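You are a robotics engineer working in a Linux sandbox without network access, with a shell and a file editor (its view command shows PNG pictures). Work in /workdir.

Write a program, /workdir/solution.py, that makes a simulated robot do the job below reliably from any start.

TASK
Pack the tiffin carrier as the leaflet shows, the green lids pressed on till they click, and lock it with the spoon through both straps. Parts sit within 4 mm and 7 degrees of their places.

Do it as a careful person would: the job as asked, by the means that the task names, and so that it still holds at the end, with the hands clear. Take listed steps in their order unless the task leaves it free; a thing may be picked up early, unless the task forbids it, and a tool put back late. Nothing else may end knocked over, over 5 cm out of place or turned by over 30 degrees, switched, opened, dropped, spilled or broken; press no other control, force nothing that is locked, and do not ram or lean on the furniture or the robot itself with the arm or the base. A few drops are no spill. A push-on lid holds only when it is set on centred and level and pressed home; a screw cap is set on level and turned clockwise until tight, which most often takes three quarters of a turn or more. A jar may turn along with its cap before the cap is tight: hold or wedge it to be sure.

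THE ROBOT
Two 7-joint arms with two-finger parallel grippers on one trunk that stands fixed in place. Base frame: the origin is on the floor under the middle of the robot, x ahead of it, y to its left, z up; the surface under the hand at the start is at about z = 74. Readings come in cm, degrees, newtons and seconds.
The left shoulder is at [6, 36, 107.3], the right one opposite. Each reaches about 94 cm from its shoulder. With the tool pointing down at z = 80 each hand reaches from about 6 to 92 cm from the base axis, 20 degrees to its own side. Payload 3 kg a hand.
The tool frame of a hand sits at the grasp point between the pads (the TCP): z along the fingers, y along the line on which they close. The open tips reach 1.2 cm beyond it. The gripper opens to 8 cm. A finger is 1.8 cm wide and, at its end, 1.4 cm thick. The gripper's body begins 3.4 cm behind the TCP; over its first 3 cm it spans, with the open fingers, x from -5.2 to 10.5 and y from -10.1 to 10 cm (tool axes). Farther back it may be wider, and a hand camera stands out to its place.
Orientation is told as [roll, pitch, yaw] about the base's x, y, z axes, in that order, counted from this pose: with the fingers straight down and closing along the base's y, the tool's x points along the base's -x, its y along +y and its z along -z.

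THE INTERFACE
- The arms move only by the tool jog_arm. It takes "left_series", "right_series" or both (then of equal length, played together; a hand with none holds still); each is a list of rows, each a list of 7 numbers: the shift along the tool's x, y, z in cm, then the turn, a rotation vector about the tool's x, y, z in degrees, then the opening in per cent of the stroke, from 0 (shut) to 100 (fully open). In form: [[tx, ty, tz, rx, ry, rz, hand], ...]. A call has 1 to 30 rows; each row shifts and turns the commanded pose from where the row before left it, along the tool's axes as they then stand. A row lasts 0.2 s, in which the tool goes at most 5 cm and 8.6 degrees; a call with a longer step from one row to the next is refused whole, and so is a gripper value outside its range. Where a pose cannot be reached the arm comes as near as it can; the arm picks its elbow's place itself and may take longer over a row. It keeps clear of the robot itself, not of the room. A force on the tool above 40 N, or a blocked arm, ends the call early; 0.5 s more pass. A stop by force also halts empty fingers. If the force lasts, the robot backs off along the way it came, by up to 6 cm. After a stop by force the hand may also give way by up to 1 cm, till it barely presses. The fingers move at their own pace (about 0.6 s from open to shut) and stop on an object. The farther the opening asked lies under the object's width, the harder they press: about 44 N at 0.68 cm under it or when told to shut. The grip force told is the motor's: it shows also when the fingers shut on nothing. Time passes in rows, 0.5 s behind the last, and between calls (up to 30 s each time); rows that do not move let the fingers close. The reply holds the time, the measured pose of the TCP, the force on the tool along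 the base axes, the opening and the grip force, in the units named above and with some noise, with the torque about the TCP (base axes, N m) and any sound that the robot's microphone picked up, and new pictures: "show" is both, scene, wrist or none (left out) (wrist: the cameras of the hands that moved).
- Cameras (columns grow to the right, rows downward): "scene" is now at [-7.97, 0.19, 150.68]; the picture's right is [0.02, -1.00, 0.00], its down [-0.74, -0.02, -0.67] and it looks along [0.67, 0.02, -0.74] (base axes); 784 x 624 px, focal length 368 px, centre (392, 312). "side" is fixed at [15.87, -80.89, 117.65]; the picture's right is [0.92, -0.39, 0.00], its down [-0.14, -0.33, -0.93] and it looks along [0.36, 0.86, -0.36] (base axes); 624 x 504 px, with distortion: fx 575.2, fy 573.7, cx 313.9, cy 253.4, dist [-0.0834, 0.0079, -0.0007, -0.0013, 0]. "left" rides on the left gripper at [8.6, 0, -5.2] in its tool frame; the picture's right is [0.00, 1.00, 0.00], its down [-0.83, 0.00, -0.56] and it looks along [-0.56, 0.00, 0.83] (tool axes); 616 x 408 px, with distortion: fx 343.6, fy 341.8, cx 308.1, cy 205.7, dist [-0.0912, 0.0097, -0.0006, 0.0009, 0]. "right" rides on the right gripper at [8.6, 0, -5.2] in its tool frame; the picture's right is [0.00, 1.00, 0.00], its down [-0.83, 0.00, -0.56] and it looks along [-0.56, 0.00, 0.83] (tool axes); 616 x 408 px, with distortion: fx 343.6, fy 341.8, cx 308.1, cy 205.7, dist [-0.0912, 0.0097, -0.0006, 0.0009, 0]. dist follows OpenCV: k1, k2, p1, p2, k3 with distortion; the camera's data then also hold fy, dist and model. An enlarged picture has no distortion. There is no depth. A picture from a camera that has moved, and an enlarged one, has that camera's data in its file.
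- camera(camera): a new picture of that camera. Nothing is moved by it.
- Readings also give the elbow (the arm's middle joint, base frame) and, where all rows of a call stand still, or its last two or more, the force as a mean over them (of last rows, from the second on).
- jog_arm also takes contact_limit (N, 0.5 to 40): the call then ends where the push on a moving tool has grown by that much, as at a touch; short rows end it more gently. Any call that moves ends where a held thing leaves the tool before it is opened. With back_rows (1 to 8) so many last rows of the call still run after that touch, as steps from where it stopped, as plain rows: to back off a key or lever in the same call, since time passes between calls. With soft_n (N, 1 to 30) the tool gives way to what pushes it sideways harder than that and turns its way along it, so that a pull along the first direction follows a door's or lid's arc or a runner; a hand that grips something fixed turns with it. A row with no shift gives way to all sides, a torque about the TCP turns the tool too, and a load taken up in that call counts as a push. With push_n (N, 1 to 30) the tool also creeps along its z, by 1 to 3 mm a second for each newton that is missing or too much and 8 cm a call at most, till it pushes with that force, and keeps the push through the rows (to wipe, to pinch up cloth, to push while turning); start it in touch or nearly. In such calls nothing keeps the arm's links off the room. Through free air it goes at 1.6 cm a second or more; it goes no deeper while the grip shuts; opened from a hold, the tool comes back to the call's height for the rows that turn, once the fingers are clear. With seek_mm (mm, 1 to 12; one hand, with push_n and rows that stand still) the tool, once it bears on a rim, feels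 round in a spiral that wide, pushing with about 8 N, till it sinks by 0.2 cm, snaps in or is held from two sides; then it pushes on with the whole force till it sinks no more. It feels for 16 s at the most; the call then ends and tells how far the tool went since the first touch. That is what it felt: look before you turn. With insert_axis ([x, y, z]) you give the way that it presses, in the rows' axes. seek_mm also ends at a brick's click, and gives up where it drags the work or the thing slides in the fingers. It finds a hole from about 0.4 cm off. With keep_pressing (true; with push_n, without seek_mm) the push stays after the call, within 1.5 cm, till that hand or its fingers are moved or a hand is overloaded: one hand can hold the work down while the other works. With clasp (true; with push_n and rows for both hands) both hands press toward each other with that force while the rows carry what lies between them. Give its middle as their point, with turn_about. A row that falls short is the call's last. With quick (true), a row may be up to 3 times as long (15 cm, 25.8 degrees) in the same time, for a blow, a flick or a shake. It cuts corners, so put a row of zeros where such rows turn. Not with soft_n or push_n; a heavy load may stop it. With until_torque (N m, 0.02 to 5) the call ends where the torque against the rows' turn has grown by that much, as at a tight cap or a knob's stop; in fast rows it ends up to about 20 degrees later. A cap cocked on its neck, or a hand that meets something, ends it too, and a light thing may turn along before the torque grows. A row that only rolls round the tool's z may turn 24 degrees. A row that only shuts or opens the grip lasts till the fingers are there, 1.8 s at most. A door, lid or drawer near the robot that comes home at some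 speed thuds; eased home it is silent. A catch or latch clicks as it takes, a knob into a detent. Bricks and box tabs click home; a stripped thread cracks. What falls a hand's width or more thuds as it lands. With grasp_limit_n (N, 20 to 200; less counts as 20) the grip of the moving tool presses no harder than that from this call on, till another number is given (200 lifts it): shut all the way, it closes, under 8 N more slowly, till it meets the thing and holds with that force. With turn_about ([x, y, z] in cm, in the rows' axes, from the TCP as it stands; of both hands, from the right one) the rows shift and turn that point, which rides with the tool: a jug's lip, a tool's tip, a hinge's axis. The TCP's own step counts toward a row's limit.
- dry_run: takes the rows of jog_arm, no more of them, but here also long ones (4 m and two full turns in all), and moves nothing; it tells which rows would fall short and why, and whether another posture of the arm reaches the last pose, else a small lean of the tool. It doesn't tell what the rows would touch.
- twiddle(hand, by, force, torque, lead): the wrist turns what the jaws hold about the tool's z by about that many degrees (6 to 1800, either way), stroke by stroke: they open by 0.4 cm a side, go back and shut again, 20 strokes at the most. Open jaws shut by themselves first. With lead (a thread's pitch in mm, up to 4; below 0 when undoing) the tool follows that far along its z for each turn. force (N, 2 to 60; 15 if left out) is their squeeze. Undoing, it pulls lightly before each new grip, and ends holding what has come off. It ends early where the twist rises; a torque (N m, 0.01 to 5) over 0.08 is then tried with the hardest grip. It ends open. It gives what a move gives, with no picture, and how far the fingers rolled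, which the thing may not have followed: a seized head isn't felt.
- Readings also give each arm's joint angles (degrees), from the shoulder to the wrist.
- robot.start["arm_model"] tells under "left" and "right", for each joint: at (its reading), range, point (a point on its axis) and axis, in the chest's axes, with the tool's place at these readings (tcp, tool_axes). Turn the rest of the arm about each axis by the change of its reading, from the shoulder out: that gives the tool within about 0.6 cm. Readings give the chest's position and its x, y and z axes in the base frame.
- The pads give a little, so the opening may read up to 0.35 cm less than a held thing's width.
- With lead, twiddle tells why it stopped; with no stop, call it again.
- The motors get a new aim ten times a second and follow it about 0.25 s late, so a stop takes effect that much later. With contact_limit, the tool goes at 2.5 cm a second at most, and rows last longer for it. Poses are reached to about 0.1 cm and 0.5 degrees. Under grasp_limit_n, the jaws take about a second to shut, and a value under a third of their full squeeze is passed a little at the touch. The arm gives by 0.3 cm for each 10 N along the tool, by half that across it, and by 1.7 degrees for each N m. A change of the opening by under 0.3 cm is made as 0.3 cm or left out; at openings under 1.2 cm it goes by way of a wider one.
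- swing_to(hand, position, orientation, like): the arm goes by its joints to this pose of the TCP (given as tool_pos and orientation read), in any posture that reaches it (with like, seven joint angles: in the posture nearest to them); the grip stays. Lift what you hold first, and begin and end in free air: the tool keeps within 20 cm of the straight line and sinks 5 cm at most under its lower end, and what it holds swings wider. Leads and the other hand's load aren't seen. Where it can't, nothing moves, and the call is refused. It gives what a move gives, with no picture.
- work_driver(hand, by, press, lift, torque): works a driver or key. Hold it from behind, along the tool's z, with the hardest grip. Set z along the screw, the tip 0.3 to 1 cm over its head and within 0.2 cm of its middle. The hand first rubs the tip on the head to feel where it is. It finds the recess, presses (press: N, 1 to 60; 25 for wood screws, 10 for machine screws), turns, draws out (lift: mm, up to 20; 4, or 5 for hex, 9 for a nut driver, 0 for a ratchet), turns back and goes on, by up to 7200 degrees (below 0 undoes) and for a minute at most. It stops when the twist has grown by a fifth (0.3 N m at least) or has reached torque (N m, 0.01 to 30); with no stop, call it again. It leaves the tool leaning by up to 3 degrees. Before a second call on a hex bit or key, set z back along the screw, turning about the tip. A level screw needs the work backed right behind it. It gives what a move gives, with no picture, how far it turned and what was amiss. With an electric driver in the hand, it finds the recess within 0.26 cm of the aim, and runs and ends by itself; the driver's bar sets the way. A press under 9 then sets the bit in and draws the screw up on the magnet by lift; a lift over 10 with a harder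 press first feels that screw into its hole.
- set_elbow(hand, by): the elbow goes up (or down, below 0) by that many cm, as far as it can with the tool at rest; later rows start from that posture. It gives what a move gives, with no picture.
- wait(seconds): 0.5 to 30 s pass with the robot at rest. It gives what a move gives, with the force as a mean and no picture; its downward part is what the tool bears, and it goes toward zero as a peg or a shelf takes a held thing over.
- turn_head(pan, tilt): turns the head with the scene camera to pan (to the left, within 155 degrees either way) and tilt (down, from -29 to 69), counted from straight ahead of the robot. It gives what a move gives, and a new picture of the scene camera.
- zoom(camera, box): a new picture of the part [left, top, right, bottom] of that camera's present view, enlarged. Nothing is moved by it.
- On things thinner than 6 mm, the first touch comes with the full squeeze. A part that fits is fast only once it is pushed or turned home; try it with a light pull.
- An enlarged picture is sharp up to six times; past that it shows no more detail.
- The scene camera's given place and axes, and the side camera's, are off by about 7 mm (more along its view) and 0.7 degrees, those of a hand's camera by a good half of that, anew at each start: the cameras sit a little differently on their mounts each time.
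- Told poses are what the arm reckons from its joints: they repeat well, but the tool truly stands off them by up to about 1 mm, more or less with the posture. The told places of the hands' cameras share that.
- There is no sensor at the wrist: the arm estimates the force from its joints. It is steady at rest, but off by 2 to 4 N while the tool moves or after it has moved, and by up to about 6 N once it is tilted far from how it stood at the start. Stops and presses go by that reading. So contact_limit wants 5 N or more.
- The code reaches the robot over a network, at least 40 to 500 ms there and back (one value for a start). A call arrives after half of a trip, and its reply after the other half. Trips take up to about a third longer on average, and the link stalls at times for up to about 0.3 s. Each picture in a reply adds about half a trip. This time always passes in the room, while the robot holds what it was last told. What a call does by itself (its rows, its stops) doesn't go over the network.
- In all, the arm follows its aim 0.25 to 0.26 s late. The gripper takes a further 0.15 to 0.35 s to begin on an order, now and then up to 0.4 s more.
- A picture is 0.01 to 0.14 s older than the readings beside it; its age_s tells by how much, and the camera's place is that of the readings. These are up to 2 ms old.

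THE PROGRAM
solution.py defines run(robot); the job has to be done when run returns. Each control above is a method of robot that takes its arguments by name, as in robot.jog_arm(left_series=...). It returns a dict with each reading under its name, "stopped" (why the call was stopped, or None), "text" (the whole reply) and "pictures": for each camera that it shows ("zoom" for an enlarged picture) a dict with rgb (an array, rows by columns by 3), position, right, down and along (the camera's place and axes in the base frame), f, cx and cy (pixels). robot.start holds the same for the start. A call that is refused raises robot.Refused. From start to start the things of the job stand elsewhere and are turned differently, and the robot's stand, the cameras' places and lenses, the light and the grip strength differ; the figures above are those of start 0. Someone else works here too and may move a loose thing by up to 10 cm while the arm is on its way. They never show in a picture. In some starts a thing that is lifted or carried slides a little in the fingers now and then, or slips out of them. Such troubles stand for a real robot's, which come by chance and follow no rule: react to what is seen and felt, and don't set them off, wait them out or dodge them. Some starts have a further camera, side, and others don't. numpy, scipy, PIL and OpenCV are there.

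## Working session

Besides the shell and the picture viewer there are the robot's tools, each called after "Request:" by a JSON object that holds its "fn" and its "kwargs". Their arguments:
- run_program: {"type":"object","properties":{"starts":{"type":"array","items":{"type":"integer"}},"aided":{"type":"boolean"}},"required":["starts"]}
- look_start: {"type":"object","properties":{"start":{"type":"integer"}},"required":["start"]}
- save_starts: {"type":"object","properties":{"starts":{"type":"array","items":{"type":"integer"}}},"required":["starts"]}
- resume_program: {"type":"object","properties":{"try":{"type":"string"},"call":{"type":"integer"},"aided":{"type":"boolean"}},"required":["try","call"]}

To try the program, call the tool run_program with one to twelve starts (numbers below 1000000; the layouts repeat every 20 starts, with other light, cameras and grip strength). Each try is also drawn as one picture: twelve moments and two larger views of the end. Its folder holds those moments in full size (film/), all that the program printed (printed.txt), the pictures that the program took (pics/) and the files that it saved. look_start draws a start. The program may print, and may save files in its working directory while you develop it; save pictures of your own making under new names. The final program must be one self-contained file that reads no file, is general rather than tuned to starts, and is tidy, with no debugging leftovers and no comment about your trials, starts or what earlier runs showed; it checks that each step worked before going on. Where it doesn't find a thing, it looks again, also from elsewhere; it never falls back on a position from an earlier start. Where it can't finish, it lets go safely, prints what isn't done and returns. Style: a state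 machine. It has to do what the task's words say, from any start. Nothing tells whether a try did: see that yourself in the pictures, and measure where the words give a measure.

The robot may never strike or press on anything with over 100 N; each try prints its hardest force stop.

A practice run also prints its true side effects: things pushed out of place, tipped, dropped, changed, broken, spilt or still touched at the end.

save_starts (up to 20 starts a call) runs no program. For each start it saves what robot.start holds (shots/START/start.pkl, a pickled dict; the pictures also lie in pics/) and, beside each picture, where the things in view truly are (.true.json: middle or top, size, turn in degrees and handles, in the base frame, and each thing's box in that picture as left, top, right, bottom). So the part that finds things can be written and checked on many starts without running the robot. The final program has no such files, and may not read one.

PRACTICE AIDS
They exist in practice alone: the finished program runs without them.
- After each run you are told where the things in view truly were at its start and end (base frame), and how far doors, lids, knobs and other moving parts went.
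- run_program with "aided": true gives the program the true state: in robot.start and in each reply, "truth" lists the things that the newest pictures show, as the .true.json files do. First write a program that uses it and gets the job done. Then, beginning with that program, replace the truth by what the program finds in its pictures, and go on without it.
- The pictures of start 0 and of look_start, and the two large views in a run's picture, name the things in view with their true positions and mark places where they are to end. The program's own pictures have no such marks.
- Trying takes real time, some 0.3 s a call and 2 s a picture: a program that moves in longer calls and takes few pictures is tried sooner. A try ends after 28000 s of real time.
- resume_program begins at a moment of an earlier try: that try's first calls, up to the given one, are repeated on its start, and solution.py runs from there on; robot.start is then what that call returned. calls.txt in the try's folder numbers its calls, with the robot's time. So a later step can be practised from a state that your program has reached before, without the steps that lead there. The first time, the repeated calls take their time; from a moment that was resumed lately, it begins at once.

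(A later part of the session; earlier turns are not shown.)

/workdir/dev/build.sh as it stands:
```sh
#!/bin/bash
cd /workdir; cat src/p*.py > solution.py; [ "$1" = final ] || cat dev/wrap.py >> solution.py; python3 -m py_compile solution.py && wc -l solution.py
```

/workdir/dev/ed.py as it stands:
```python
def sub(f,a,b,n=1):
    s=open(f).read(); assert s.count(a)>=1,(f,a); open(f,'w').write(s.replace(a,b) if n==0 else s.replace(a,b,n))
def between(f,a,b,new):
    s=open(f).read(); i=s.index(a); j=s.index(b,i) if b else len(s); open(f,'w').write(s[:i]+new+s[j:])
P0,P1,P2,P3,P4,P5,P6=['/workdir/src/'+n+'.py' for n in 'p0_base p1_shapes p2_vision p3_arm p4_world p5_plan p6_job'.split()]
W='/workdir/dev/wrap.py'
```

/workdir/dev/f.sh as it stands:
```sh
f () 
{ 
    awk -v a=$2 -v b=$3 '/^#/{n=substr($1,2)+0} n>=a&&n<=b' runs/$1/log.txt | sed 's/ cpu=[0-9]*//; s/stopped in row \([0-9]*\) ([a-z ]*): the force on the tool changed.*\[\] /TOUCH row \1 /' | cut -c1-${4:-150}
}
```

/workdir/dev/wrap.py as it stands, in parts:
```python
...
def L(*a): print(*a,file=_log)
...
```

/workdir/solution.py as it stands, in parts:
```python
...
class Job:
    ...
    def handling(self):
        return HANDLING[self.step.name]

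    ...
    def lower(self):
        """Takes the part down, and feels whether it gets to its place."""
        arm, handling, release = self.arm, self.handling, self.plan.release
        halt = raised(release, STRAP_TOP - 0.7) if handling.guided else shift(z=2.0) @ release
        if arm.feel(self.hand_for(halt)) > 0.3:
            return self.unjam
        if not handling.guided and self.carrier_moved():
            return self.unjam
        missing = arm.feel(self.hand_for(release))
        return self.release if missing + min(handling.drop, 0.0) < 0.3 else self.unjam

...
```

```bash
cd /workdir && source dev/f.sh; f 031_start69 505 545 170; python3 - <<'E'
import glob,re,collections
S=collections.defaultdict(list)
for d in sorted(glob.glob('runs/03[01]_*')):
    st=None; last=None
    for l in open(d+'/log.txt'):
        m=re.match(r'#\d+ t=\S+ cpu=\S+ (\w+) ?(.*)',l)
        if m:
            if st and st[0]=='LOWER' and last is not None: S[st[1]].append((last,m.group(1)[0]))
            st=m.groups(); last=None
        m=re.match(r'\s+feel (\S+)',l)
        if m: last=float(m.group(1))
for k,v in S.items(): print(k,' '.join('%.2f%s'%(a,'' if b=='R' else '!') for a,b in sorted(v)[-14:]), 'median',sorted(v)[len(v)//2][0])
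E
```

```text
#505 t=1024 LOWER handle
   feel -0.07 miss 0.08 F [-0.1, 0.2, -2.2]
     #507 jog_arm TOUCH row 7 F [0.7, -0.6, -0.4] [63.36, -1.58, 96.25]
     #508 jog_arm TOUCH row 4 F [0.9, -1.6, 0.7] [63.29, -1.56, 96.18]
   feel 0.39 miss 0.39 F [0.9, -1.6, 0.7]
#508 t=1030 UNJAM handle
#509 t=1032 ALIGN handle
   free ['p98r'] handle L0.51 d [0.05,-0.08,0.02] [-1.1,-1.2,-0.0] 
   loc p98r carrier L0.39 q0.39 n492 d [-0.03,0.05,-0.0] -0.6  
#515 t=1042 LOWER handle
   feel 0.03 miss 0.10 F [1.1, -3.7, -2.3]
     #517 jog_arm TOUCH row 7 F [-0.8, -0.8, -2.3] [63.27, -1.49, 96.33]
     #518 jog_arm TOUCH row 4 F [-0.3, -3.0, -3.0] [63.37, -1.49, 96.22]
   feel 0.45 miss 0.46 F [-0.3, -3.0, -3.0]
#518 t=1048 UNJAM handle
#519 t=1050 ALIGN handle
   free ['p99r'] handle L0.54 d [0.1,-0.05,-0.08] [-0.6,-0.6,0.7] 
   loc p99r carrier L0.40 q0.40 n481 d [0.04,-0.0,0.0] 0.4  
#526 t=1061 LOWER handle
   feel -0.03 miss 0.06 F [-0.5, -2.6, -1.4]
     #528 jog_arm TOUCH row 8 F [-2.1, -2.4, -0.9] [63.41, -1.53, 96.29]
     #529 jog_arm TOUCH row 4 F [-2.1, -1.0, -2.8] [63.46, -1.53, 96.29]
   feel 0.44 miss 0.44 F [-2.1, -1.0, -2.8]
#529 t=1068 UNJAM handle
#530 t=1070 ALIGN handle
   free ['p100r'] handle L0.53 d [0.01,0.03,0.01] [-0.1,-0.1,0.2] 
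   loc p100r carrier L0.39 q0.39 n468 d [-0.01,0.02,-0.0] 0.7  
#537 t=1080 LOWER handle
     #538 jog_arm TOUCH row 5 F [0.6, -2.7, 1.2] [63.14, -1.53, 98.16]
   feel 0.06 miss 0.07 F [2.7, 0.4, -0.5]
     #540 jog_arm TOUCH row 8 F [2.2, -1.5, 0.4] [63.07, -1.58, 96.13]
   feel 0.29 miss 0.30 F [2.2, -1.5, 0.4]
#540 t=1087 RELEASE handle
   grip 3.0 2.99 0.0 F [1.5, -1.6, -0.2]
#543 t=1093 INSPECT handle
   loc p101r carrier L0.47 q0.47 n512 d [0.03,0.0,0.02] -0.0  
   loc p102r carrier L0.50 q0.50 n562 d [-0.2,-0.05,-0.0] -0.5  
   free ['p101r', 'p102r'] handle L0.56 d [0.04,-0.16,0.02] [0.3,-0.8,-0.5] 
rice tin 0.06 0.07 0.07 0.07 0.07 0.08 0.08 0.09 0.09 0.11 0.11 0.11 0.12 0.15 median 0.07
inner plate 0.02 0.03 0.03 0.03 0.03 0.03 0.04 0.04 0.05 0.05 0.05 0.06 0.07 0.07 median 0.03
empty tin 0.08 0.08 0.08 0.09 0.09 0.09 0.09 0.10 0.10 0.10 0.11 0.13 0.13 0.13 median 0.06
chutney pot 0.02 0.03 0.04 0.04 0.04 0.04 0.04 0.05 0.05 0.05 0.05 0.06 0.06 0.07 median 0.01
green lid 0.02 0.03 0.04 0.04 0.04 0.04 0.05 0.05 0.05 0.05 0.07 0.07 0.10 0.12 median 0.01
idli 0.01 0.02 0.02 0.02 0.03 0.03 0.03 0.05 0.05 0.05 0.05 0.05 0.09 0.10 median -0.01
tiffin lid 0.03 0.03 0.04 0.04 0.04 0.04 0.04 0.05 0.05 0.06 0.06 0.06 0.08 0.11 median 0.04
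handle 0.21 0.22 0.23 0.24 0.24 0.27 0.29 0.29 0.32 0.34 0.38! 0.39! 0.44! 0.45! median 0.22
```

```bash
cd /workdir && python3 - <<'E'
import glob,re,collections,ast
import numpy as np
R=[]
for d in sorted(glob.glob('runs/03[01]_*')+glob.glob('runs/02[5-9]_*')):
    st=None; dz=0; out=[]; g=None
    try: lines=open(d+'/log.txt').readlines()
    except: continue
    for l in lines:
        m=re.match(r'#\d+ t=\S+ cpu=\S+ (\w+) ?(.*)',l)
        if m:
            if st==('LOWER','handle') and not out: out=[dz,last,g]
            st=m.groups()
            if st==('GRASP','handle'): dz=0
        m=re.match(r'\s+feel (\S+)',l)
        if m:
            last=float(m.group(1))
            if st==('GRASP','handle'): g=last
        m=re.match(r'\s+free \S+ handle L(\S+) d (\S+) (\S+)',l)
        if m and st[0] in('CARRY','ALIGN'): dz+=ast.literal_eval(m.group(2))[2]
    if out: R.append(out); print(d[5:],np.round(out,2))
R=np.array(R); print(R.mean(0),R.std(0),np.corrcoef(R.T)[0,1], (R[:,1]-R[:,0]).mean(),(R[:,1]-R[:,0]).std())
E
```

```text
026_start40 [ 0.06  0.21 -0.05]
026_start41 [ 0.12  0.25 -0.03]
026_start42 [0.07 0.3  0.09]
026_start43 [ 0.06  0.13 -0.02]
026_start44 [0.06 0.19 0.01]
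026_start45 [ 0.11  0.19 -0.  ]
026_start46 [0.12 0.28 0.  ]
026_start47 [-0.11  0.06  0.03]
026_start48 [-0.03  0.08  0.11]
026_start49 [0.1  0.16 0.  ]
026_start51 [ 0.18  0.29 -0.01]
029_start43 [0.16 0.25 0.02]
029_start46 [-0.11 -0.   -0.04]
029_start50 [0.03 0.29 0.07]
030_start52 [ 0.03  0.22 -0.01]
030_start53 [ 0.03  0.19 -0.06]
030_start54 [ 0.07  0.15 -0.05]
030_start55 [ 0.15  0.2  -0.02]
030_start56 [0.1  0.23 0.01]
030_start57 [0.09 0.19 0.05]
030_start58 [0.24 0.34 0.05]
030_start59 [ 0.23  0.38 -0.02]
030_start60 [ 0.02  0.2  -0.06]
030_start61 [-0.04  0.15 -0.04]
030_start62 [ 0.05  0.21 -0.06]
030_start63 [-0.04  0.12  0.  ]
031_start64 [0.12 0.19 0.05]
031_start65 [-0.07  0.06  0.01]
031_start66 [ 0.19  0.32 -0.02]
031_start67 [ 0.05  0.19 -0.05]
031_start68 [ 0.14  0.29 -0.  ]
031_start69 [0.23 0.39 0.03]
031_start70 [0.11 0.24 0.07]
031_start71 [-0.03  0.15  0.08]
031_start78 [0.17 0.27 0.01]
031_start83 [-0.03  0.18  0.01]
[0.07305556 0.20944444 0.00444444] [0.09060965 0.08627941 0.04412384] 0.8583075612377047 0.13638888888888887 0.04726713550412625
```

```bash
cd /workdir && for f in runs/0[123]*/log.txt; do grep -B4 "RECOVER" $f | grep -E "left the tool|RECOVER|LIFT|CARRY|ALIGN|LOWER" | tr '\n' ' ' | sed 's/ cpu=[0-9]*//g; s/stopped in row//g; s/  */ /g' | cut -c1-260 | sed "s|^|$(basename $(dirname $f)): |" | awk 'NF'; done | tail -30
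```

```text
019_start0: #460 t=1016 ALIGN idli #467 t=1029 LOWER idli #468 t=1033 RECOVER idli 
019_start1:  #232 jog_arm 25 (right hand): the held thing left the tool; the commanded pose is now th ['heard: thud'] F [-0.4, 0.8, -0.7] [68.47, -27.25, 102.85] #232 t=441 RECOVER chutney pot 
023_start12: #545 t=1136 LIFT spoon #546 t=1138 CARRY spoon #547 jog_arm 5 (right hand): the held thing left the tool; the commanded pose is now the [] F [-4.1, 1.2, 2.6] [43.29, -43.45, 93.64] #547 t=1140 RECOVER spoon 
024_start13: #469 t=880 LIFT tiffin lid #470 t=883 CARRY tiffin lid #471 jog_arm 3 (left hand): the held thing left the tool; the commanded pose is now the [] F [1.7, 0.7, -0.4] [58.55, 20.75, 89.75] #471 t=884 RECOVER tiffin lid 
024_start15: #349 t=712 LIFT empty tin #350 t=714 CARRY empty tin #351 jog_arm 4 (left hand): the held thing left the tool; the commanded pose is now the [] F [1.8, 0.3, -0.1] [52.7, 34.94, 95.82] #351 t=716 RECOVER empty tin 
024_start17: #165 t=341 LIFT chutney pot #166 jog_arm 8 (right hand): the held thing left the tool; the commanded pose is now the [] F [-0.7, -0.4, -1.0] [45.34, -32.77, 80.69] #166 t=343 RECOVER chutney pot 
024_start18: #55 t=115 LIFT rice tin #56 t=117 CARRY rice tin #57 jog_arm 6 (left hand): the held thing left the tool; the commanded pose is now the [] F [-0.6, 0.2, 0.2] [46.44, 8.77, 100.96] #57 t=119 RECOVER rice tin 
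026_start40: #196 t=430 LIFT chutney pot #197 jog_arm 6 (right hand): the held thing left the tool; the commanded pose is now the [] F [-1.1, 0.2, -2.4] [50.29, -14.1, 80.42] #197 t=431 RECOVER chutney pot 
026_start49: #193 t=398 LIFT chutney pot #194 t=400 CARRY chutney pot #195 jog_arm 3 (right hand): the held thing left the tool; the commanded pose is now the [] F [-0.2, 1.6, -0.6] [50.72, -27.48, 89.67] #195 t=402 RECOVER chutney pot 
029_start43: #191 t=391 LIFT chutney pot #192 jog_arm 7 (right hand): the held thing left the tool; the commanded pose is now the [] F [0.6, -0.8, -1.6] [40.54, -42.66, 80.74] #192 t=393 RECOVER chutney pot 
029_start46: #463 t=836 LIFT tiffin lid #464 jog_arm 4 (left hand): the held thing left the tool; the commanded pose is now the [] F [-0.6, -1.0, -0.5] [53.96, 25.76, 79.23] #464 t=837 RECOVER tiffin lid 
029_start50: #472 t=940 LIFT tiffin lid #473 t=942 CARRY tiffin lid #474 jog_arm 4 (left hand): the held thing left the tool; the commanded pose is now the [] F [-0.3, -0.2, 0.9] [53.3, 33.02, 91.46] #474 t=944 RECOVER tiffin lid 
030_start54: #499 t=938 LIFT tiffin lid #500 jog_arm 5 (left hand): the held thing left the tool; the commanded pose is now the [] F [0.7, 1.5, -2.1] [71.11, 20.41, 79.59] #500 t=940 RECOVER tiffin lid #517 t=969 LIFT tiffin lid #518 jog_arm 5 (left hand): the held thing l
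030_start59: #388 t=689 LIFT idli #389 jog_arm 7 (right hand): the held thing left the tool; the commanded pose is now the [] F [-0.8, 1.2, -2.1] [57.17, -29.28, 80.08] #389 t=691 RECOVER idli 
031_start83: #66 t=119 LIFT rice tin #67 t=121 CARRY rice tin #68 jog_arm 3 (left hand): the held thing left the tool; the commanded pose is now the [] F [-2.0, 2.8, -0.2] [31.25, 2.56, 92.71] #68 t=122 RECOVER rice tin 
```

```bash
cd /workdir && cat > /tmp/e.py <<'E'
from ed import *
sub(P6,"return self.release if missing + min(handling.drop, 0.0) < 0.3 else self.unjam","return self.release if missing + min(handling.drop, 0.0) < 0.4 else self.unjam")
E
PYTHONPATH=dev python3 /tmp/e.py && dev/build.sh final && grep -nE "open\(|pickle|truth|import |start[0-9]|trial|run [0-9]" solution.py; tail -5 solution.py; md5sum solution.py
```

```text
1977 solution.py
6:import collections
7:import itertools
8:import operator
9:from typing import NamedTuple
11:import cv2
12:import numpy as np
13:from scipy.spatial import ConvexHull, cKDTree
14:from scipy.spatial.transform import Rotation
1170:        trial = thing.at(start.copy())
1171:        matches = fit([(view, trial) for view in sightings], {trial: freedom}, others, (), reaches)
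1174:            best = likeness, trial.pose
1809:            view, trial = self.side_view(apply(carrier.pose, hole)), carrier.at(carrier.pose.copy())
1810:            fit([(view, trial)], {trial: PUSHED}, [self.held], (), (20, 8, 3))
1811:            if abs(apply(inverse(carrier.pose) @ trial.pose, hole)[0]) > 0.35:
        print("Not done:", ", ".join(step.name for step in self.todo) or "nothing")


def run(robot):
    Job(robot).run()
9ad0a754da0efae1ff36d78dd2fb19c4  solution.py
```

```bash
cd /workdir && grep -n "guess" src/*.py | head; sed -i 's/\btrial\b/guess/g' src/p4_world.py src/p6_job.py && dev/build.sh final && awk 'length>100' solution.py | wc -l; md5sum solution.py
```

```text
1977 solution.py
0
f2bffb5837900929f5495d7f171bca31  solution.py
```

Request:
{"fn": "run_program", "kwargs": {"starts": [100,101,102,103,104,105,106,107,108,109,110,111]}}

```text
start 100: the program ran to its end; ended at 1056 s after 567 calls; force stops 0; side effects: none; picture: runs/032_start100/film.png
truly, at the start (base frame, cm): tiffin carrier frame middle [61.7, 0.0, 83.3], turned 105.0 degrees; rice tin middle [46.0, 21.1, 77.0], turned -93.0 degrees; small inner plate middle [64.0, -34.5, 75.2], turned -90.0 degrees; empty tiffin tin middle [46.8, 37.5, 77.0], turned -93.0 degrees; empty tiffin tin middle [63.9, 20.8, 77.0], turned -77.0 degrees; tiffin lid middle [62.9, 39.1, 75.6], turned -175.0 degrees; tiffin handle middle [65.8, -18.9, 77.3], turned -90.0 degrees; long locking spoon middle [43.3, -25.8, 75.7], turned -90.0 degrees; chutney pot middle [50.3, -14.7, 75.7], turned -90.0 degrees; small white idli middle [51.8, -29.7, 75.5], turned -90.0 degrees; chutney pot middle [50.3, -22.2, 75.7], turned -90.0 degrees; small white idli middle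 [51.8, -37.2, 75.5], turned -90.0 degrees; green pot lid middle [58.1, -14.7, 74.9], turned -90.0 degrees; green pot lid middle [73.5, -23.9, 74.5], turned -95.0 degrees; lunch tray middle [54.8, -25.7, 74.9], turned -90.0 degrees; tin tray middle [54.2, 28.9, 74.7], turned -93.0 degrees
truly, at the end (base frame, cm): tiffin carrier frame middle [61.6, 0.0, 83.3], turned 104.0 degrees; rice tin middle [61.6, 0.0, 77.0], turned -76.0 degrees; small inner plate middle [61.5, 0.0, 78.0], turned -44.0 degrees; empty tiffin tin middle [61.6, -0.1, 86.2], turned -75.0 degrees; empty tiffin tin middle [61.6, 0.0, 81.6], turned -76.0 degrees; tiffin lid middle [61.6, 0.0, 89.4], turned 4.0 degrees; tiffin handle middle [61.5, 0.0, 93.7], turned -76.0 degrees; long locking spoon middle [62.1, -2.0, 91.1], turned -75.0 degrees; chutney pot middle [62.2, -2.6, 80.9], turned -96.0 degrees; small white idli middle [61.0, 2.2, 85.3], turned 134.0 degrees; chutney pot middle [60.8, 2.5, 80.9], turned -61.0 degrees; small white idli middle [62.2, -2.4, 85.3], turned -75.0 degrees; green pot lid middle [62.2, -2.6, 82.2], turned 59.0 degrees; green pot lid middle [60.8, 2.5, 82.2], turned -173.0 degrees; yellow t-shirt middle [60.4, 76.7, 76.8], its own corners (two of the hem, then the upper outer ends) [[58.1, 71.6, 74.1], [52.6, 81.8, 74.2], [52.2, 81.1, 74.2], [65.1, 74.3, 74.1]], the middle of its top edge [66.2, 81.5, 74.5], 19% lying open
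The carrier is packed and locked.

start 101: the program ran to its end; ended at 1068 s after 594 calls; force stops 0; side effects: none; picture: runs/032_start101/film.png
truly, at the start (base frame, cm): tiffin carrier frame middle [55.1, -2.6, 83.3], turned -175.0 degrees; rice tin middle [43.0, 14.4, 77.0], turned -89.0 degrees; small inner plate middle [59.0, -39.5, 75.2], turned -90.0 degrees; empty tiffin tin middle [42.7, 30.8, 77.0], turned -89.0 degrees; empty tiffin tin middle [58.6, 14.7, 77.0], turned -89.0 degrees; tiffin lid middle [58.3, 31.1, 75.6], turned -89.0 degrees; tiffin handle middle [60.8, -23.9, 77.3], turned -90.0 degrees; long locking spoon middle [38.3, -30.8, 75.7], turned -90.0 degrees; chutney pot middle [45.3, -19.7, 75.7], turned -90.0 degrees; small white idli middle [46.8, -34.7, 75.5], turned -90.0 degrees; chutney pot middle [71.6, -34.5, 75.3], turned 140.0 degrees; small white idli middle [46.8, -42.2, 75.5], turned -90.0 degrees; green pot lid middle [53.1, -19.7, 74.9], turned -90.0 degrees; green pot lid middle [53.4, -30.2, 74.9], turned -113.0 degrees; lunch tray middle [49.8, -30.7, 74.9], turned -90.0 degrees; tin tray middle [50.7, 22.8, 74.7], turned -89.0 degrees
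truly, at the end (base frame, cm): tiffin carrier frame middle [55.1, -2.5, 83.3], turned -173.0 degrees; rice tin middle [55.1, -2.5, 77.0], turned 7.0 degrees; small inner plate middle [55.1, -2.5, 78.0], turned -141.0 degrees; empty tiffin tin middle [55.0, -2.4, 86.2], turned 7.0 degrees; empty tiffin tin middle [55.0, -2.5, 81.6], turned -173.0 degrees; tiffin lid middle [55.1, -2.5, 89.4], turned -34.0 degrees; tiffin handle middle [55.2, -2.4, 93.7], turned -174.0 degrees; long locking spoon middle [53.0, -2.8, 91.1], turned -173.0 degrees; chutney pot middle [57.5, -2.3, 80.9], turned -6.0 degrees; small white idli middle [57.5, -2.1, 85.3], turned 37.0 degrees; chutney pot middle [52.5, -2.7, 80.9], turned -48.0 degrees; small white idli middle [52.3, -2.7, 85.3], turned 7.0 degrees; green pot lid middle [52.5, -2.7, 82.3], turned 171.0 degrees; green pot lid middle [57.5, -2.3, 82.2], turned -105.0 degrees; yellow t-shirt middle [55.4, 71.7, 76.8], its own corners (two of the hem, then the upper outer ends) [[53.1, 66.6, 74.1], [47.6, 76.8, 74.2], [47.2, 76.1, 74.2], [60.1, 69.3, 74.1]], the middle of its top edge [61.2, 76.5, 74.5], 19% lying open
The handle slipped out of the hand.
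The carrier is packed and locked.

start 102: the program ran to its end; ended at 1172 s after 582 calls; force stops 0; side effects: none; picture: runs/032_start102/film.png
truly, at the start (base frame, cm): tiffin carrier frame middle [54.8, -4.2, 83.3], turned 79.0 degrees; rice tin middle [45.5, 16.1, 77.0], turned -95.0 degrees; small inner plate middle [63.0, -39.3, 75.2], turned -89.0 degrees; empty tiffin tin middle [46.9, 32.4, 77.0], turned -95.0 degrees; empty tiffin tin middle [61.0, 14.7, 77.0], turned -95.0 degrees; tiffin lid middle [60.5, 32.8, 75.6], turned 98.0 degrees; tiffin handle middle [64.5, -23.7, 77.3], turned -89.0 degrees; long locking spoon middle [42.2, -31.0, 75.7], turned -89.0 degrees; chutney pot middle [49.0, -19.7, 75.7], turned -89.0 degrees; small white idli middle [50.7, -34.7, 75.5], turned -89.0 degrees; chutney pot middle [54.8, -27.1, 75.7], turned 32.0 degrees; small white idli middle [50.9, -42.2, 75.5], turned -89.0 degrees; green pot lid middle [56.8, -19.6, 74.9], turned -89.0 degrees; green pot lid middle [74.8, -31.0, 74.5], turned 60.0 degrees; tin tray middle [53.9, 23.6, 74.7], turned -95.0 degrees; lunch tray middle [53.7, -30.7, 74.9], turned -89.0 degrees
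truly, at the end (base frame, cm): tiffin carrier frame middle [55.0, -4.2, 83.3], turned 78.0 degrees; rice tin middle [55.0, -4.1, 77.0], turned -102.0 degrees; small inner plate middle [55.0, -4.2, 78.0], turned 109.0 degrees; empty tiffin tin middle [55.1, -4.2, 86.2], turned -102.0 degrees; empty tiffin tin middle [55.0, -4.2, 81.6], turned -102.0 degrees; tiffin lid middle [55.1, -4.2, 89.4], turned -108.0 degrees; tiffin handle middle [55.1, -4.1, 93.7], turned -102.0 degrees; long locking spoon middle [54.6, -6.4, 91.1], turned -102.0 degrees; chutney pot middle [55.4, -1.8, 80.9], turned -115.0 degrees; small white idli middle [55.4, -1.8, 85.3], turned 52.0 degrees; chutney pot middle [54.5, -6.7, 80.9], turned 51.0 degrees; small white idli middle [54.5, -6.6, 85.3], turned -104.0 degrees; green pot lid middle [54.5, -6.7, 82.2], turned 35.0 degrees; green pot lid middle [55.4, -1.8, 82.2], turned 139.0 degrees; yellow t-shirt middle [60.4, 71.7, 76.8], its own corners (two of the hem, then the upper outer ends) [[58.1, 66.6, 74.1], [52.6, 76.8, 74.2], [52.2, 76.1, 74.2], [65.1, 69.3, 74.1]], the middle of its top edge [66.2, 76.5, 74.5], 19% lying open
The carrier is packed and locked.

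start 103: the program ran to its end; ended at 1085 s after 569 calls; force stops 0; side effects: none; picture: runs/032_start103/film.png
truly, at the start (base frame, cm): tiffin carrier frame middle [50.1, -17.9, 83.3], turned 94.0 degrees; rice tin middle [36.5, 2.4, 77.0], turned -93.0 degrees; small inner plate middle [54.0, -54.5, 75.2], turned -90.0 degrees; empty tiffin tin middle [37.3, 18.8, 77.0], turned -93.0 degrees; empty tiffin tin middle [52.1, 1.6, 77.0], turned -93.0 degrees; tiffin lid middle [52.8, 18.0, 75.6], turned -93.0 degrees; tiffin handle middle [57.3, -39.7, 77.3], turned -103.0 degrees; long locking spoon middle [33.3, -45.8, 75.7], turned -90.0 degrees; chutney pot middle [40.3, -34.7, 75.7], turned -90.0 degrees; small white idli middle [44.0, -50.6, 75.5], turned -179.0 degrees; chutney pot middle [40.3, -42.2, 75.7], turned -90.0 degrees; small white idli middle [41.8, -57.2, 75.5], turned -90.0 degrees; green pot lid middle [48.1, -34.7, 74.9], turned -90.0 degrees; green pot lid middle [48.7, -43.2, 74.9], turned -70.0 degrees; tin tray middle [44.7, 10.2, 74.7], turned -93.0 degrees; tiffin leaflet middle [74.4, -21.1, 87.3], turned -86.0 degrees
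truly, at the end (base frame, cm): tiffin carrier frame middle [50.1, -17.9, 83.3], turned 93.0 degrees; rice tin middle [50.1, -17.9, 77.0], turned -87.0 degrees; small inner plate middle [50.2, -17.9, 78.0], turned -57.0 degrees; empty tiffin tin middle [50.2, -17.9, 86.2], turned -87.0 degrees; empty tiffin tin middle [50.1, -17.9, 81.6], turned -88.0 degrees; tiffin lid middle [50.2, -17.9, 89.4], turned 150.0 degrees; tiffin handle middle [50.1, -18.0, 93.7], turned -87.0 degrees; long locking spoon middle [50.2, -20.1, 91.1], turned -87.0 degrees; chutney pot middle [50.2, -20.5, 80.9], turned -102.0 degrees; small white idli middle [50.3, -20.4, 85.3], turned -131.0 degrees; chutney pot middle [50.0, -15.4, 80.9], turned -116.0 degrees; small white idli middle [50.1, -15.3, 85.3], turned -86.0 degrees; green pot lid middle [50.0, -15.4, 82.3], turned -117.0 degrees; green pot lid middle [50.2, -20.5, 82.3], turned 142.0 degrees; yellow t-shirt middle [50.4, 56.7, 76.8], its own corners (two of the hem, then the upper outer ends) [[48.1, 51.6, 74.1], [42.6, 61.8, 74.2], [42.2, 61.1, 74.2], [55.1, 54.3, 74.1]], the middle of its top edge [56.2, 61.5, 74.5], 19% lying open; lunch tray middle [44.8, -45.7, 74.9], turned -90.0 degrees
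The carrier is packed and locked.

start 104: the program ran to its end; ended at 1110 s after 587 calls; force stops 0; side effects: none; picture: runs/032_start104/film.png
truly, at the start (base frame, cm): tiffin carrier frame middle [67.5, 0.6, 83.3], turned -91.0 degrees; rice tin middle [51.3, 20.1, 77.0], turned -93.0 degrees; small inner plate middle [69.1, -34.7, 75.2], turned -92.0 degrees; empty tiffin tin middle [52.0, 36.4, 77.0], turned -93.0 degrees; empty tiffin tin middle [67.0, 18.3, 77.0], turned -21.0 degrees; tiffin lid middle [69.8, 36.8, 75.6], turned -168.0 degrees; tiffin handle middle [72.2, -20.1, 77.3], turned 71.0 degrees; long locking spoon middle [48.7, -25.3, 75.7], turned -92.0 degrees; chutney pot middle [56.1, -14.4, 75.7], turned -92.0 degrees; small white idli middle [59.0, -29.2, 75.5], turned -83.0 degrees; chutney pot middle [55.9, -21.9, 75.7], turned -92.0 degrees; small white idli middle [56.8, -36.9, 75.5], turned -92.0 degrees; green pot lid middle [63.9, -14.7, 74.9], turned -92.0 degrees; green pot lid middle [63.7, -22.2, 74.9], turned -92.0 degrees; tin tray middle [59.4, 27.9, 74.7], turned -93.0 degrees; lunch tray middle [60.2, -25.6, 74.9], turned -92.0 degrees
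truly, at the end (base frame, cm): tiffin carrier frame middle [67.5, 0.6, 83.3], turned -92.0 degrees; rice tin middle [67.6, 0.6, 77.0], turned -92.0 degrees; small inner plate middle [67.5, 0.6, 78.0], turned -67.0 degrees; empty tiffin tin middle [67.5, 0.6, 81.6], turned 89.0 degrees; empty tiffin tin middle [67.5, 0.6, 86.2], turned 88.0 degrees; tiffin lid middle [67.6, 0.6, 89.4], turned 114.0 degrees; tiffin handle middle [67.5, 0.5, 93.7], turned 88.0 degrees; long locking spoon middle [67.4, -1.6, 91.1], turned -92.0 degrees; chutney pot middle [67.3, -1.9, 80.9], turned -95.0 degrees; small white idli middle [67.5, 3.0, 85.3], turned 141.0 degrees; chutney pot middle [67.5, 3.0, 80.9], turned -123.0 degrees; small white idli middle [67.5, -1.9, 85.3], turned -94.0 degrees; green pot lid middle [67.4, -1.9, 82.3], turned 56.0 degrees; green pot lid middle [67.5, 3.0, 82.2], turned 42.0 degrees
The handle slipped out of the hand.
The carrier is packed and locked.

start 105: the program ran to its end; ended at 1054 s after 601 calls; force stops 0; side effects: none; picture: runs/032_start105/film.png
truly, at the start (base frame, cm): tiffin carrier frame middle [46.8, -14.8, 83.3], turned 135.0 degrees; rice tin middle [42.0, 4.1, 77.0], turned -90.0 degrees; small inner plate middle [59.0, -49.5, 75.2], turned -90.0 degrees; empty tiffin tin middle [42.0, 20.5, 77.0], turned -90.0 degrees; empty tiffin tin middle [57.6, 4.1, 77.0], turned -90.0 degrees; tiffin lid middle [59.4, 22.7, 75.6], turned 2.0 degrees; tiffin handle middle [60.8, -33.9, 77.3], turned -90.0 degrees; long locking spoon middle [38.3, -40.8, 75.7], turned -90.0 degrees; chutney pot middle [45.3, -29.7, 75.7], turned -90.0 degrees; small white idli middle [46.8, -44.7, 75.5], turned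 -90.0 degrees; chutney pot middle [45.3, -37.2, 75.7], turned -90.0 degrees; small white idli middle [46.8, -52.2, 75.5], turned -90.0 degrees; green pot lid middle [53.1, -29.7, 74.9], turned -90.0 degrees; green pot lid middle [54.8, -39.0, 74.9], turned 171.0 degrees; lunch tray middle [49.8, -40.7, 74.9], turned -90.0 degrees; tin tray middle [49.8, 12.3, 74.7], turned -90.0 degrees
truly, at the end (base frame, cm): tiffin carrier frame middle [46.8, -14.8, 83.3], turned 134.0 degrees; rice tin middle [46.8, -14.8, 77.0], turned 134.0 degrees; small inner plate middle [46.9, -14.7, 78.0], turned 179.0 degrees; empty tiffin tin middle [46.8, -14.8, 86.2], turned 134.0 degrees; empty tiffin tin middle [46.8, -14.8, 81.6], turned 134.0 degrees; tiffin lid middle [46.8, -14.9, 89.4], turned 46.0 degrees; tiffin handle middle [46.7, -14.8, 93.7], turned -47.0 degrees; long locking spoon middle [48.3, -16.5, 91.1], turned -47.0 degrees; chutney pot middle [48.6, -16.7, 80.9], turned 31.0 degrees; small white idli middle [45.2, -13.0, 85.3], turned 163.0 degrees; chutney pot middle [45.0, -13.1, 80.9], turned -107.0 degrees; small white idli middle [48.5, -16.6, 85.3], turned -46.0 degrees; green pot lid middle [48.6, -16.7, 82.3], turned -61.0 degrees; green pot lid middle [45.0, -13.1, 82.2], turned -55.0 degrees; yellow t-shirt middle [55.4, 61.7, 76.8], its own corners (two of the hem, then the upper outer ends) [[53.1, 56.6, 74.1], [47.6, 66.8, 74.2], [47.2, 66.1, 74.2], [60.1, 59.3, 74.1]], the middle of its top edge [61.2, 66.5, 74.5], 19% lying open; lunch tray middle [49.8, -40.7, 74.9], turned -90.0 degrees
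The carrier is packed and locked.

start 106: the program ran to its end; ended at 1097 s after 604 calls; force stops 0; side effects: none; picture: runs/032_start106/film.png
truly, at the start (base frame, cm): tiffin carrier frame middle [53.8, -10.6, 83.3], turned 19.0 degrees; rice tin middle [37.4, 10.2, 77.0], turned -93.0 degrees; small inner plate middle [54.0, -44.5, 75.2], turned -90.0 degrees; empty tiffin tin middle [38.3, 26.5, 77.0], turned -93.0 degrees; empty tiffin tin middle [53.0, 9.3, 77.0], turned -93.0 degrees; tiffin lid middle [53.8, 25.7, 75.6], turned -93.0 degrees; tiffin handle middle [55.8, -28.9, 77.3], turned -90.0 degrees; long locking spoon middle [33.3, -35.8, 75.7], turned -90.0 degrees; chutney pot middle [40.3, -24.7, 75.7], turned -90.0 degrees; small white idli middle [41.8, -39.7, 75.5], turned -90.0 degrees; chutney pot middle [40.3, -32.2, 75.7], turned -90.0 degrees; small white idli middle [41.8, -47.2, 75.5], turned -90.0 degrees; green pot lid middle [48.1, -24.7, 74.9], turned -90.0 degrees; green pot lid middle [48.1, -32.2, 74.9], turned -90.0 degrees; tin tray middle [45.6, 17.9, 74.7], turned -93.0 degrees; lunch tray middle [44.8, -35.7, 74.9], turned -90.0 degrees
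truly, at the end (base frame, cm): tiffin carrier frame middle [53.7, -10.6, 83.3], turned 21.0 degrees; rice tin middle [53.8, -10.6, 77.0], turned 21.0 degrees; small inner plate middle [54.0, -10.5, 78.0], turned 51.0 degrees; empty tiffin tin middle [53.8, -10.7, 86.2], turned -159.0 degrees; empty tiffin tin middle [53.8, -10.6, 81.6], turned -159.0 degrees; tiffin lid middle [53.8, -10.7, 89.4], turned -58.0 degrees; tiffin handle middle [53.7, -10.6, 93.7], turned -159.0 degrees; long locking spoon middle [51.6, -11.4, 91.1], turned -158.0 degrees; chutney pot middle [56.2, -9.8, 80.9], turned 7.0 degrees; small white idli middle [51.4, -11.6, 85.3], turned -114.0 degrees; chutney pot middle [51.5, -11.6, 80.9], turned -9.0 degrees; small white idli middle [56.1, -9.7, 85.3], turned -158.0 degrees; green pot lid middle [56.2, -9.8, 82.2], turned 7.0 degrees; green pot lid middle [51.5, -11.6, 82.3], turned 51.0 degrees; yellow t-shirt middle [50.4, 66.7, 76.8], its own corners (two of the hem, then the upper outer ends) [[48.1, 61.6, 74.1], [42.6, 71.8, 74.2], [42.2, 71.1, 74.2], [55.1, 64.3, 74.1]], the middle of its top edge [56.2, 71.5, 74.5], 19% lying open; lunch tray middle [44.8, -35.7, 74.9], turned -90.0 degrees
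The carrier is packed and locked.

start 107: the program ran to its end; ended at 1078 s after 591 calls; force stops 0; side effects: none; picture: runs/032_start107/film.png
truly, at the start (base frame, cm): tiffin carrier frame middle [64.3, -4.4, 83.3], turned -7.0 degrees; rice tin middle [51.5, 17.2, 77.0], turned -94.0 degrees; small inner plate middle [67.5, -39.0, 75.2], turned -94.0 degrees; empty tiffin tin middle [52.5, 33.6, 77.0], turned -94.0 degrees; empty tiffin tin middle [66.6, 14.1, 77.0], turned -67.0 degrees; tiffin lid middle [68.1, 32.6, 75.6], turned -94.0 degrees; tiffin handle middle [70.5, -23.5, 77.3], turned -94.0 degrees; long locking spoon middle [47.5, -28.8, 75.7], turned -94.0 degrees; chutney pot middle [55.3, -18.2, 75.7], turned -94.0 degrees; small white idli middle [81.5, -38.2, 75.1], turned 1.0 degrees; chutney pot middle [55.9, -30.5, 75.7], turned 25.0 degrees; small white idli middle [55.1, -40.7, 75.5], turned -94.0 degrees; green pot lid middle [63.1, -18.8, 74.9], turned -94.0 degrees; green pot lid middle [62.5, -26.3, 74.9], turned -94.0 degrees; lunch tray middle [59.0, -29.5, 74.9], turned -94.0 degrees; tiffin leaflet middle [91.1, -1.2, 87.3], turned -92.0 degrees
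truly, at the end (base frame, cm): tiffin carrier frame middle [64.3, -4.3, 83.3], turned -8.0 degrees; rice tin middle [64.3, -4.3, 77.0], turned 172.0 degrees; small inner plate middle [64.2, -4.2, 78.0], turned 18.0 degrees; empty tiffin tin middle [64.2, -4.4, 81.6], turned -8.0 degrees; empty tiffin tin middle [64.2, -4.4, 86.2], turned -8.0 degrees; tiffin lid middle [64.1, -4.4, 89.4], turned -102.0 degrees; tiffin handle middle [64.2, -4.4, 93.7], turned 172.0 degrees; long locking spoon middle [62.0, -4.1, 91.1], turned 172.0 degrees; chutney pot middle [66.6, -4.8, 80.9], turned 2.0 degrees; small white idli middle [66.7, -4.8, 85.3], turned -7.0 degrees; chutney pot middle [61.6, -4.1, 80.9], turned -11.0 degrees; small white idli middle [61.6, -4.0, 85.3], turned 168.0 degrees; green pot lid middle [66.6, -4.8, 82.2], turned -28.0 degrees; green pot lid middle [61.6, -4.1, 82.2], turned 75.0 degrees
The chutney pot slipped out of the hand.
The carrier is packed and locked.

start 108: the program ran to its end; ended at 1787 s after 914 calls; force stops 0; side effects: none; picture: runs/032_start108/film.png
truly, at the start (base frame, cm): tiffin carrier frame middle [62.3, -6.0, 83.3], turned 21.0 degrees; rice tin middle [52.2, 14.0, 77.0], turned -92.0 degrees; small inner plate middle [69.0, -44.5, 75.2], turned -90.0 degrees; empty tiffin tin middle [52.9, 30.4, 77.0], turned -92.0 degrees; empty tiffin tin middle [67.7, 13.3, 77.0], turned -92.0 degrees; tiffin lid middle [68.9, 28.1, 75.6], turned 6.0 degrees; tiffin handle middle [70.8, -28.9, 77.3], turned -90.0 degrees; long locking spoon middle [48.3, -35.8, 75.7], turned -90.0 degrees; chutney pot middle [55.3, -24.7, 75.7], turned -90.0 degrees; small white idli middle [56.8, -39.7,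 75.5], turned -90.0 degrees; chutney pot middle [80.7, -40.8, 75.3], turned 10.0 degrees; small white idli middle [56.8, -47.2, 75.5], turned -90.0 degrees; green pot lid middle [63.1, -24.7, 74.9], turned -90.0 degrees; green pot lid middle [63.1, -32.2, 74.9], turned -90.0 degrees; lunch tray middle [59.8, -35.7, 74.9], turned -90.0 degrees; tin tray middle [60.3, 21.8, 74.7], turned -92.0 degrees
truly, at the end (base frame, cm): tiffin carrier frame middle [52.1, -22.9, 79.4], turned 65.0 degrees; rice tin middle [46.4, -20.2, 79.5], turned -115.0 degrees; small inner plate middle [47.4, -20.8, 79.2], turned -117.0 degrees; empty tiffin tin middle [55.4, -24.3, 79.5], turned 65.0 degrees; empty tiffin tin middle [50.6, -22.1, 79.5], turned -115.0 degrees; tiffin lid middle [59.2, -26.0, 79.4], turned 66.0 degrees; tiffin handle middle [62.6, -28.6, 78.4], turned -131.0 degrees; long locking spoon middle [53.9, -34.7, 76.9], turned -131.0 degrees; chutney pot middle [49.7, -24.2, 78.0], turned -110.0 degrees; small white idli middle [56.8, -22.3, 77.1], turned 39.0 degrees; chutney pot middle [51.7, -20.0, 79.5], turned 58.0 degrees; small white idli middle [55.5, -25.4, 76.1], turned -81.0 degrees; green pot lid middle [50.8, -24.5, 77.5], turned -109.0 degrees; green pot lid middle [52.7, -20.5, 78.9], turned 84.0 degrees
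The empty tin slipped out of the hand.
The spoon did not go home.
The spoon did not go home.
The spoon did not go home.
The spoon slipped out of the hand.
Not done: spoon

start 109: the program ran to its end; ended at 1073 s after 591 calls; force stops 0; side effects: none; picture: runs/032_start109/film.png
truly, at the start (base frame, cm): tiffin carrier frame middle [63.1, -1.7, 83.3], turned 2.0 degrees; rice tin middle [46.4, 16.6, 77.0], turned -85.0 degrees; small inner plate middle [64.0, -39.5, 75.2], turned -90.0 degrees; empty tiffin tin middle [44.9, 33.0, 77.0], turned -85.0 degrees; empty tiffin tin middle [61.9, 18.0, 77.0], turned -85.0 degrees; tiffin lid middle [62.8, 33.6, 75.6], turned 22.0 degrees; tiffin handle middle [65.8, -23.9, 77.3], turned -90.0 degrees; long locking spoon middle [43.3, -30.8, 75.7], turned -90.0 degrees; chutney pot middle [50.3, -19.7, 75.7], turned -90.0 degrees; small white idli middle [76.0, -33.1, 75.1], turned -121.0 degrees; chutney pot middle [50.3, -27.2, 75.7], turned -90.0 degrees; small white idli middle [51.8, -42.2, 75.5], turned -90.0 degrees; green pot lid middle [58.1, -19.7, 74.9], turned -90.0 degrees; green pot lid middle [58.1, -27.2, 74.9], turned -90.0 degrees; tin tray middle [53.4, 25.5, 74.7], turned -85.0 degrees; lunch tray middle [54.8, -30.7, 74.9], turned -90.0 degrees
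truly, at the end (base frame, cm): tiffin carrier frame middle [63.1, -1.8, 83.3], turned 1.0 degrees; rice tin middle [63.0, -1.8, 77.0], turned -179.0 degrees; small inner plate middle [62.9, -1.7, 78.0], turned 162.0 degrees; empty tiffin tin middle [63.0, -1.7, 86.2], turned 1.0 degrees; empty tiffin tin middle [62.9, -1.7, 81.6], turned -179.0 degrees; tiffin lid middle [63.1, -1.8, 89.4], turned 68.0 degrees; tiffin handle middle [63.2, -1.7, 93.7], turned -179.0 degrees; long locking spoon middle [60.7, -1.8, 91.1], turned -179.0 degrees; chutney pot middle [65.4, -1.8, 80.9], turned -13.0 degrees; small white idli middle [60.5, -1.8, 85.3], turned -76.0 degrees; chutney pot middle [60.4, -1.7, 80.9], turned -59.0 degrees; small white idli middle [65.6, -1.6, 85.3], turned 1.0 degrees; green pot lid middle [65.4, -1.8, 82.2], turned -13.0 degrees; green pot lid middle [60.4, -1.7, 82.3], turned 104.0 degrees; yellow t-shirt middle [60.4, 71.7, 76.8], its own corners (two of the hem, then the upper outer ends) [[58.1, 66.6, 74.1], [52.6, 76.8, 74.2], [52.2, 76.1, 74.2], [65.1, 69.3, 74.1]], the middle of its top edge [66.2, 76.5, 74.5], 19% lying open
The carrier is packed and locked.

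start 110: the program ran to its end; ended at 1136 s after 606 calls; force stops 0; side effects: none; picture: runs/032_start110/film.png
truly, at the start (base frame, cm): tiffin carrier frame middle [50.5, -4.5, 83.3], turned -108.0 degrees; rice tin middle [37.0, 14.1, 77.0], turned -90.0 degrees; small inner plate middle [54.0, -39.5, 75.2], turned -90.0 degrees; empty tiffin tin middle [37.0, 30.5, 77.0], turned -90.0 degrees; empty tiffin tin middle [51.8, 17.2, 77.0], turned -94.0 degrees; tiffin lid middle [53.3, 32.9, 75.6], turned 110.0 degrees; tiffin handle middle [55.8, -23.9, 77.3], turned -90.0 degrees; long locking spoon middle [33.3, -30.8, 75.7], turned -90.0 degrees; chutney pot middle [40.3, -19.7, 75.7], turned -90.0 degrees; small white idli middle [41.8, -34.7, 75.5], turned -90.0 degrees; chutney pot middle [40.5, -25.6, 75.7], turned -171.0 degrees; small white idli middle [41.8, -42.2, 75.5], turned -90.0 degrees; green pot lid middle [48.1, -19.7, 74.9], turned -90.0 degrees; green pot lid middle [48.1, -27.2, 74.9], turned -90.0 degrees; lunch tray middle [44.8, -30.7, 74.9], turned -90.0 degrees; tiffin leaflet middle [76.5, -5.0, 87.3], turned -95.0 degrees
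truly, at the end (base frame, cm): tiffin carrier frame middle [50.5, -4.4, 83.3], turned -107.0 degrees; rice tin middle [50.5, -4.4, 77.0], turned -107.0 degrees; small inner plate middle [50.6, -4.3, 78.0], turned -77.0 degrees; empty tiffin tin middle [50.5, -4.4, 86.2], turned -108.0 degrees; empty tiffin tin middle [50.4, -4.3, 81.6], turned -108.0 degrees; tiffin lid middle [53.3, 32.9, 75.6], turned 110.0 degrees; tiffin handle middle [55.8, -23.9, 77.3], turned -90.0 degrees; long locking spoon middle [33.3, -30.8, 75.7], turned -90.0 degrees; chutney pot middle [51.1, -1.9, 80.9], turned -118.0 degrees; small white idli middle [53.4, -5.3, 85.6], turned 79.0 degrees; chutney pot middle [49.5, -6.8, 80.9], turned -132.0 degrees; small white idli middle [41.8, -42.2, 75.5], turned -90.0 degrees; green pot lid middle [49.5, -6.8, 82.2], turned -91.0 degrees; green pot lid middle [51.1, -1.9, 82.2], turned -46.0 degrees; yellow t-shirt middle [50.4, 71.7, 76.8], its own corners (two of the hem, then the upper outer ends) [[48.1, 66.6, 74.1], [42.6, 76.8, 74.2], [42.2, 76.1, 74.2], [55.1, 69.3, 74.1]], the middle of its top edge [56.2, 76.5, 74.5], 19% lying open
The empty tin slipped out of the hand.
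The idli slipped out of the hand.
Not done: idli, idli, tiffin lid, handle, spoon

start 111: the program ran to its end; ended at 1105 s after 567 calls; force stops 0; side effects: none; picture: runs/032_start111/film.png
truly, at the start (base frame, cm): tiffin carrier frame middle [62.7, -3.0, 83.3], turned -162.0 degrees; rice tin middle [47.0, 14.1, 77.0], turned -90.0 degrees; small inner plate middle [65.4, -39.3, 75.2], turned -150.0 degrees; empty tiffin tin middle [47.0, 30.5, 77.0], turned -90.0 degrees; empty tiffin tin middle [62.6, 14.1, 77.0], turned -90.0 degrees; tiffin lid middle [60.4, 32.9, 75.6], turned -2.0 degrees; tiffin handle middle [65.8, -23.9, 77.3], turned -90.0 degrees; long locking spoon middle [43.3, -30.8, 75.7], turned -90.0 degrees; chutney pot middle [50.3, -19.7, 75.7], turned -90.0 degrees; small white idli middle [50.3, -35.1, 75.5], turned 11.0 degrees; chutney pot middle [50.3, -27.2, 75.7], turned -90.0 degrees; small white idli middle [51.8, -42.2, 75.5], turned -90.0 degrees; green pot lid middle [58.1, -19.7, 74.9], turned -90.0 degrees; green pot lid middle [58.1, -27.2, 74.9], turned -90.0 degrees; tin tray middle [54.8, 22.3, 74.7], turned -90.0 degrees; lunch tray middle [54.8, -30.7, 74.9], turned -90.0 degrees
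truly, at the end (base frame, cm): tiffin carrier frame middle [62.7, -3.0, 83.3], turned -164.0 degrees; rice tin middle [62.7, -3.0, 77.0], turned 16.0 degrees; small inner plate middle [62.8, -3.0, 78.0], turned 106.0 degrees; empty tiffin tin middle [62.7, -3.0, 86.2], turned -164.0 degrees; empty tiffin tin middle [62.7, -2.9, 81.6], turned 17.0 degrees; tiffin lid middle [62.8, -3.1, 89.4], turned 89.0 degrees; tiffin handle middle [62.7, -3.1, 93.7], turned -164.0 degrees; long locking spoon middle [60.6, -3.6, 91.1], turned -164.0 degrees; chutney pot middle [65.1, -2.2, 80.9], turned 1.0 degrees; small white idli middle [65.2, -2.3, 85.3], turned -168.0 degrees; chutney pot middle [60.3, -3.5, 80.9], turned -44.0 degrees; small white idli middle [60.3, -3.7, 85.3], turned -164.0 degrees; green pot lid middle [65.1, -2.2, 82.3], turned 1.0 degrees; green pot lid middle [60.3, -3.5, 82.3], turned 121.0 degrees; yellow t-shirt middle [60.4, 71.7, 76.8], its own corners (two of the hem, then the upper outer ends) [[58.1, 66.6, 74.1], [52.6, 76.8, 74.2], [52.2, 76.1, 74.2], [65.1, 69.3, 74.1]], the middle of its top edge [66.2, 76.5, 74.5], 19% lying open
The carrier is packed and locked.
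```

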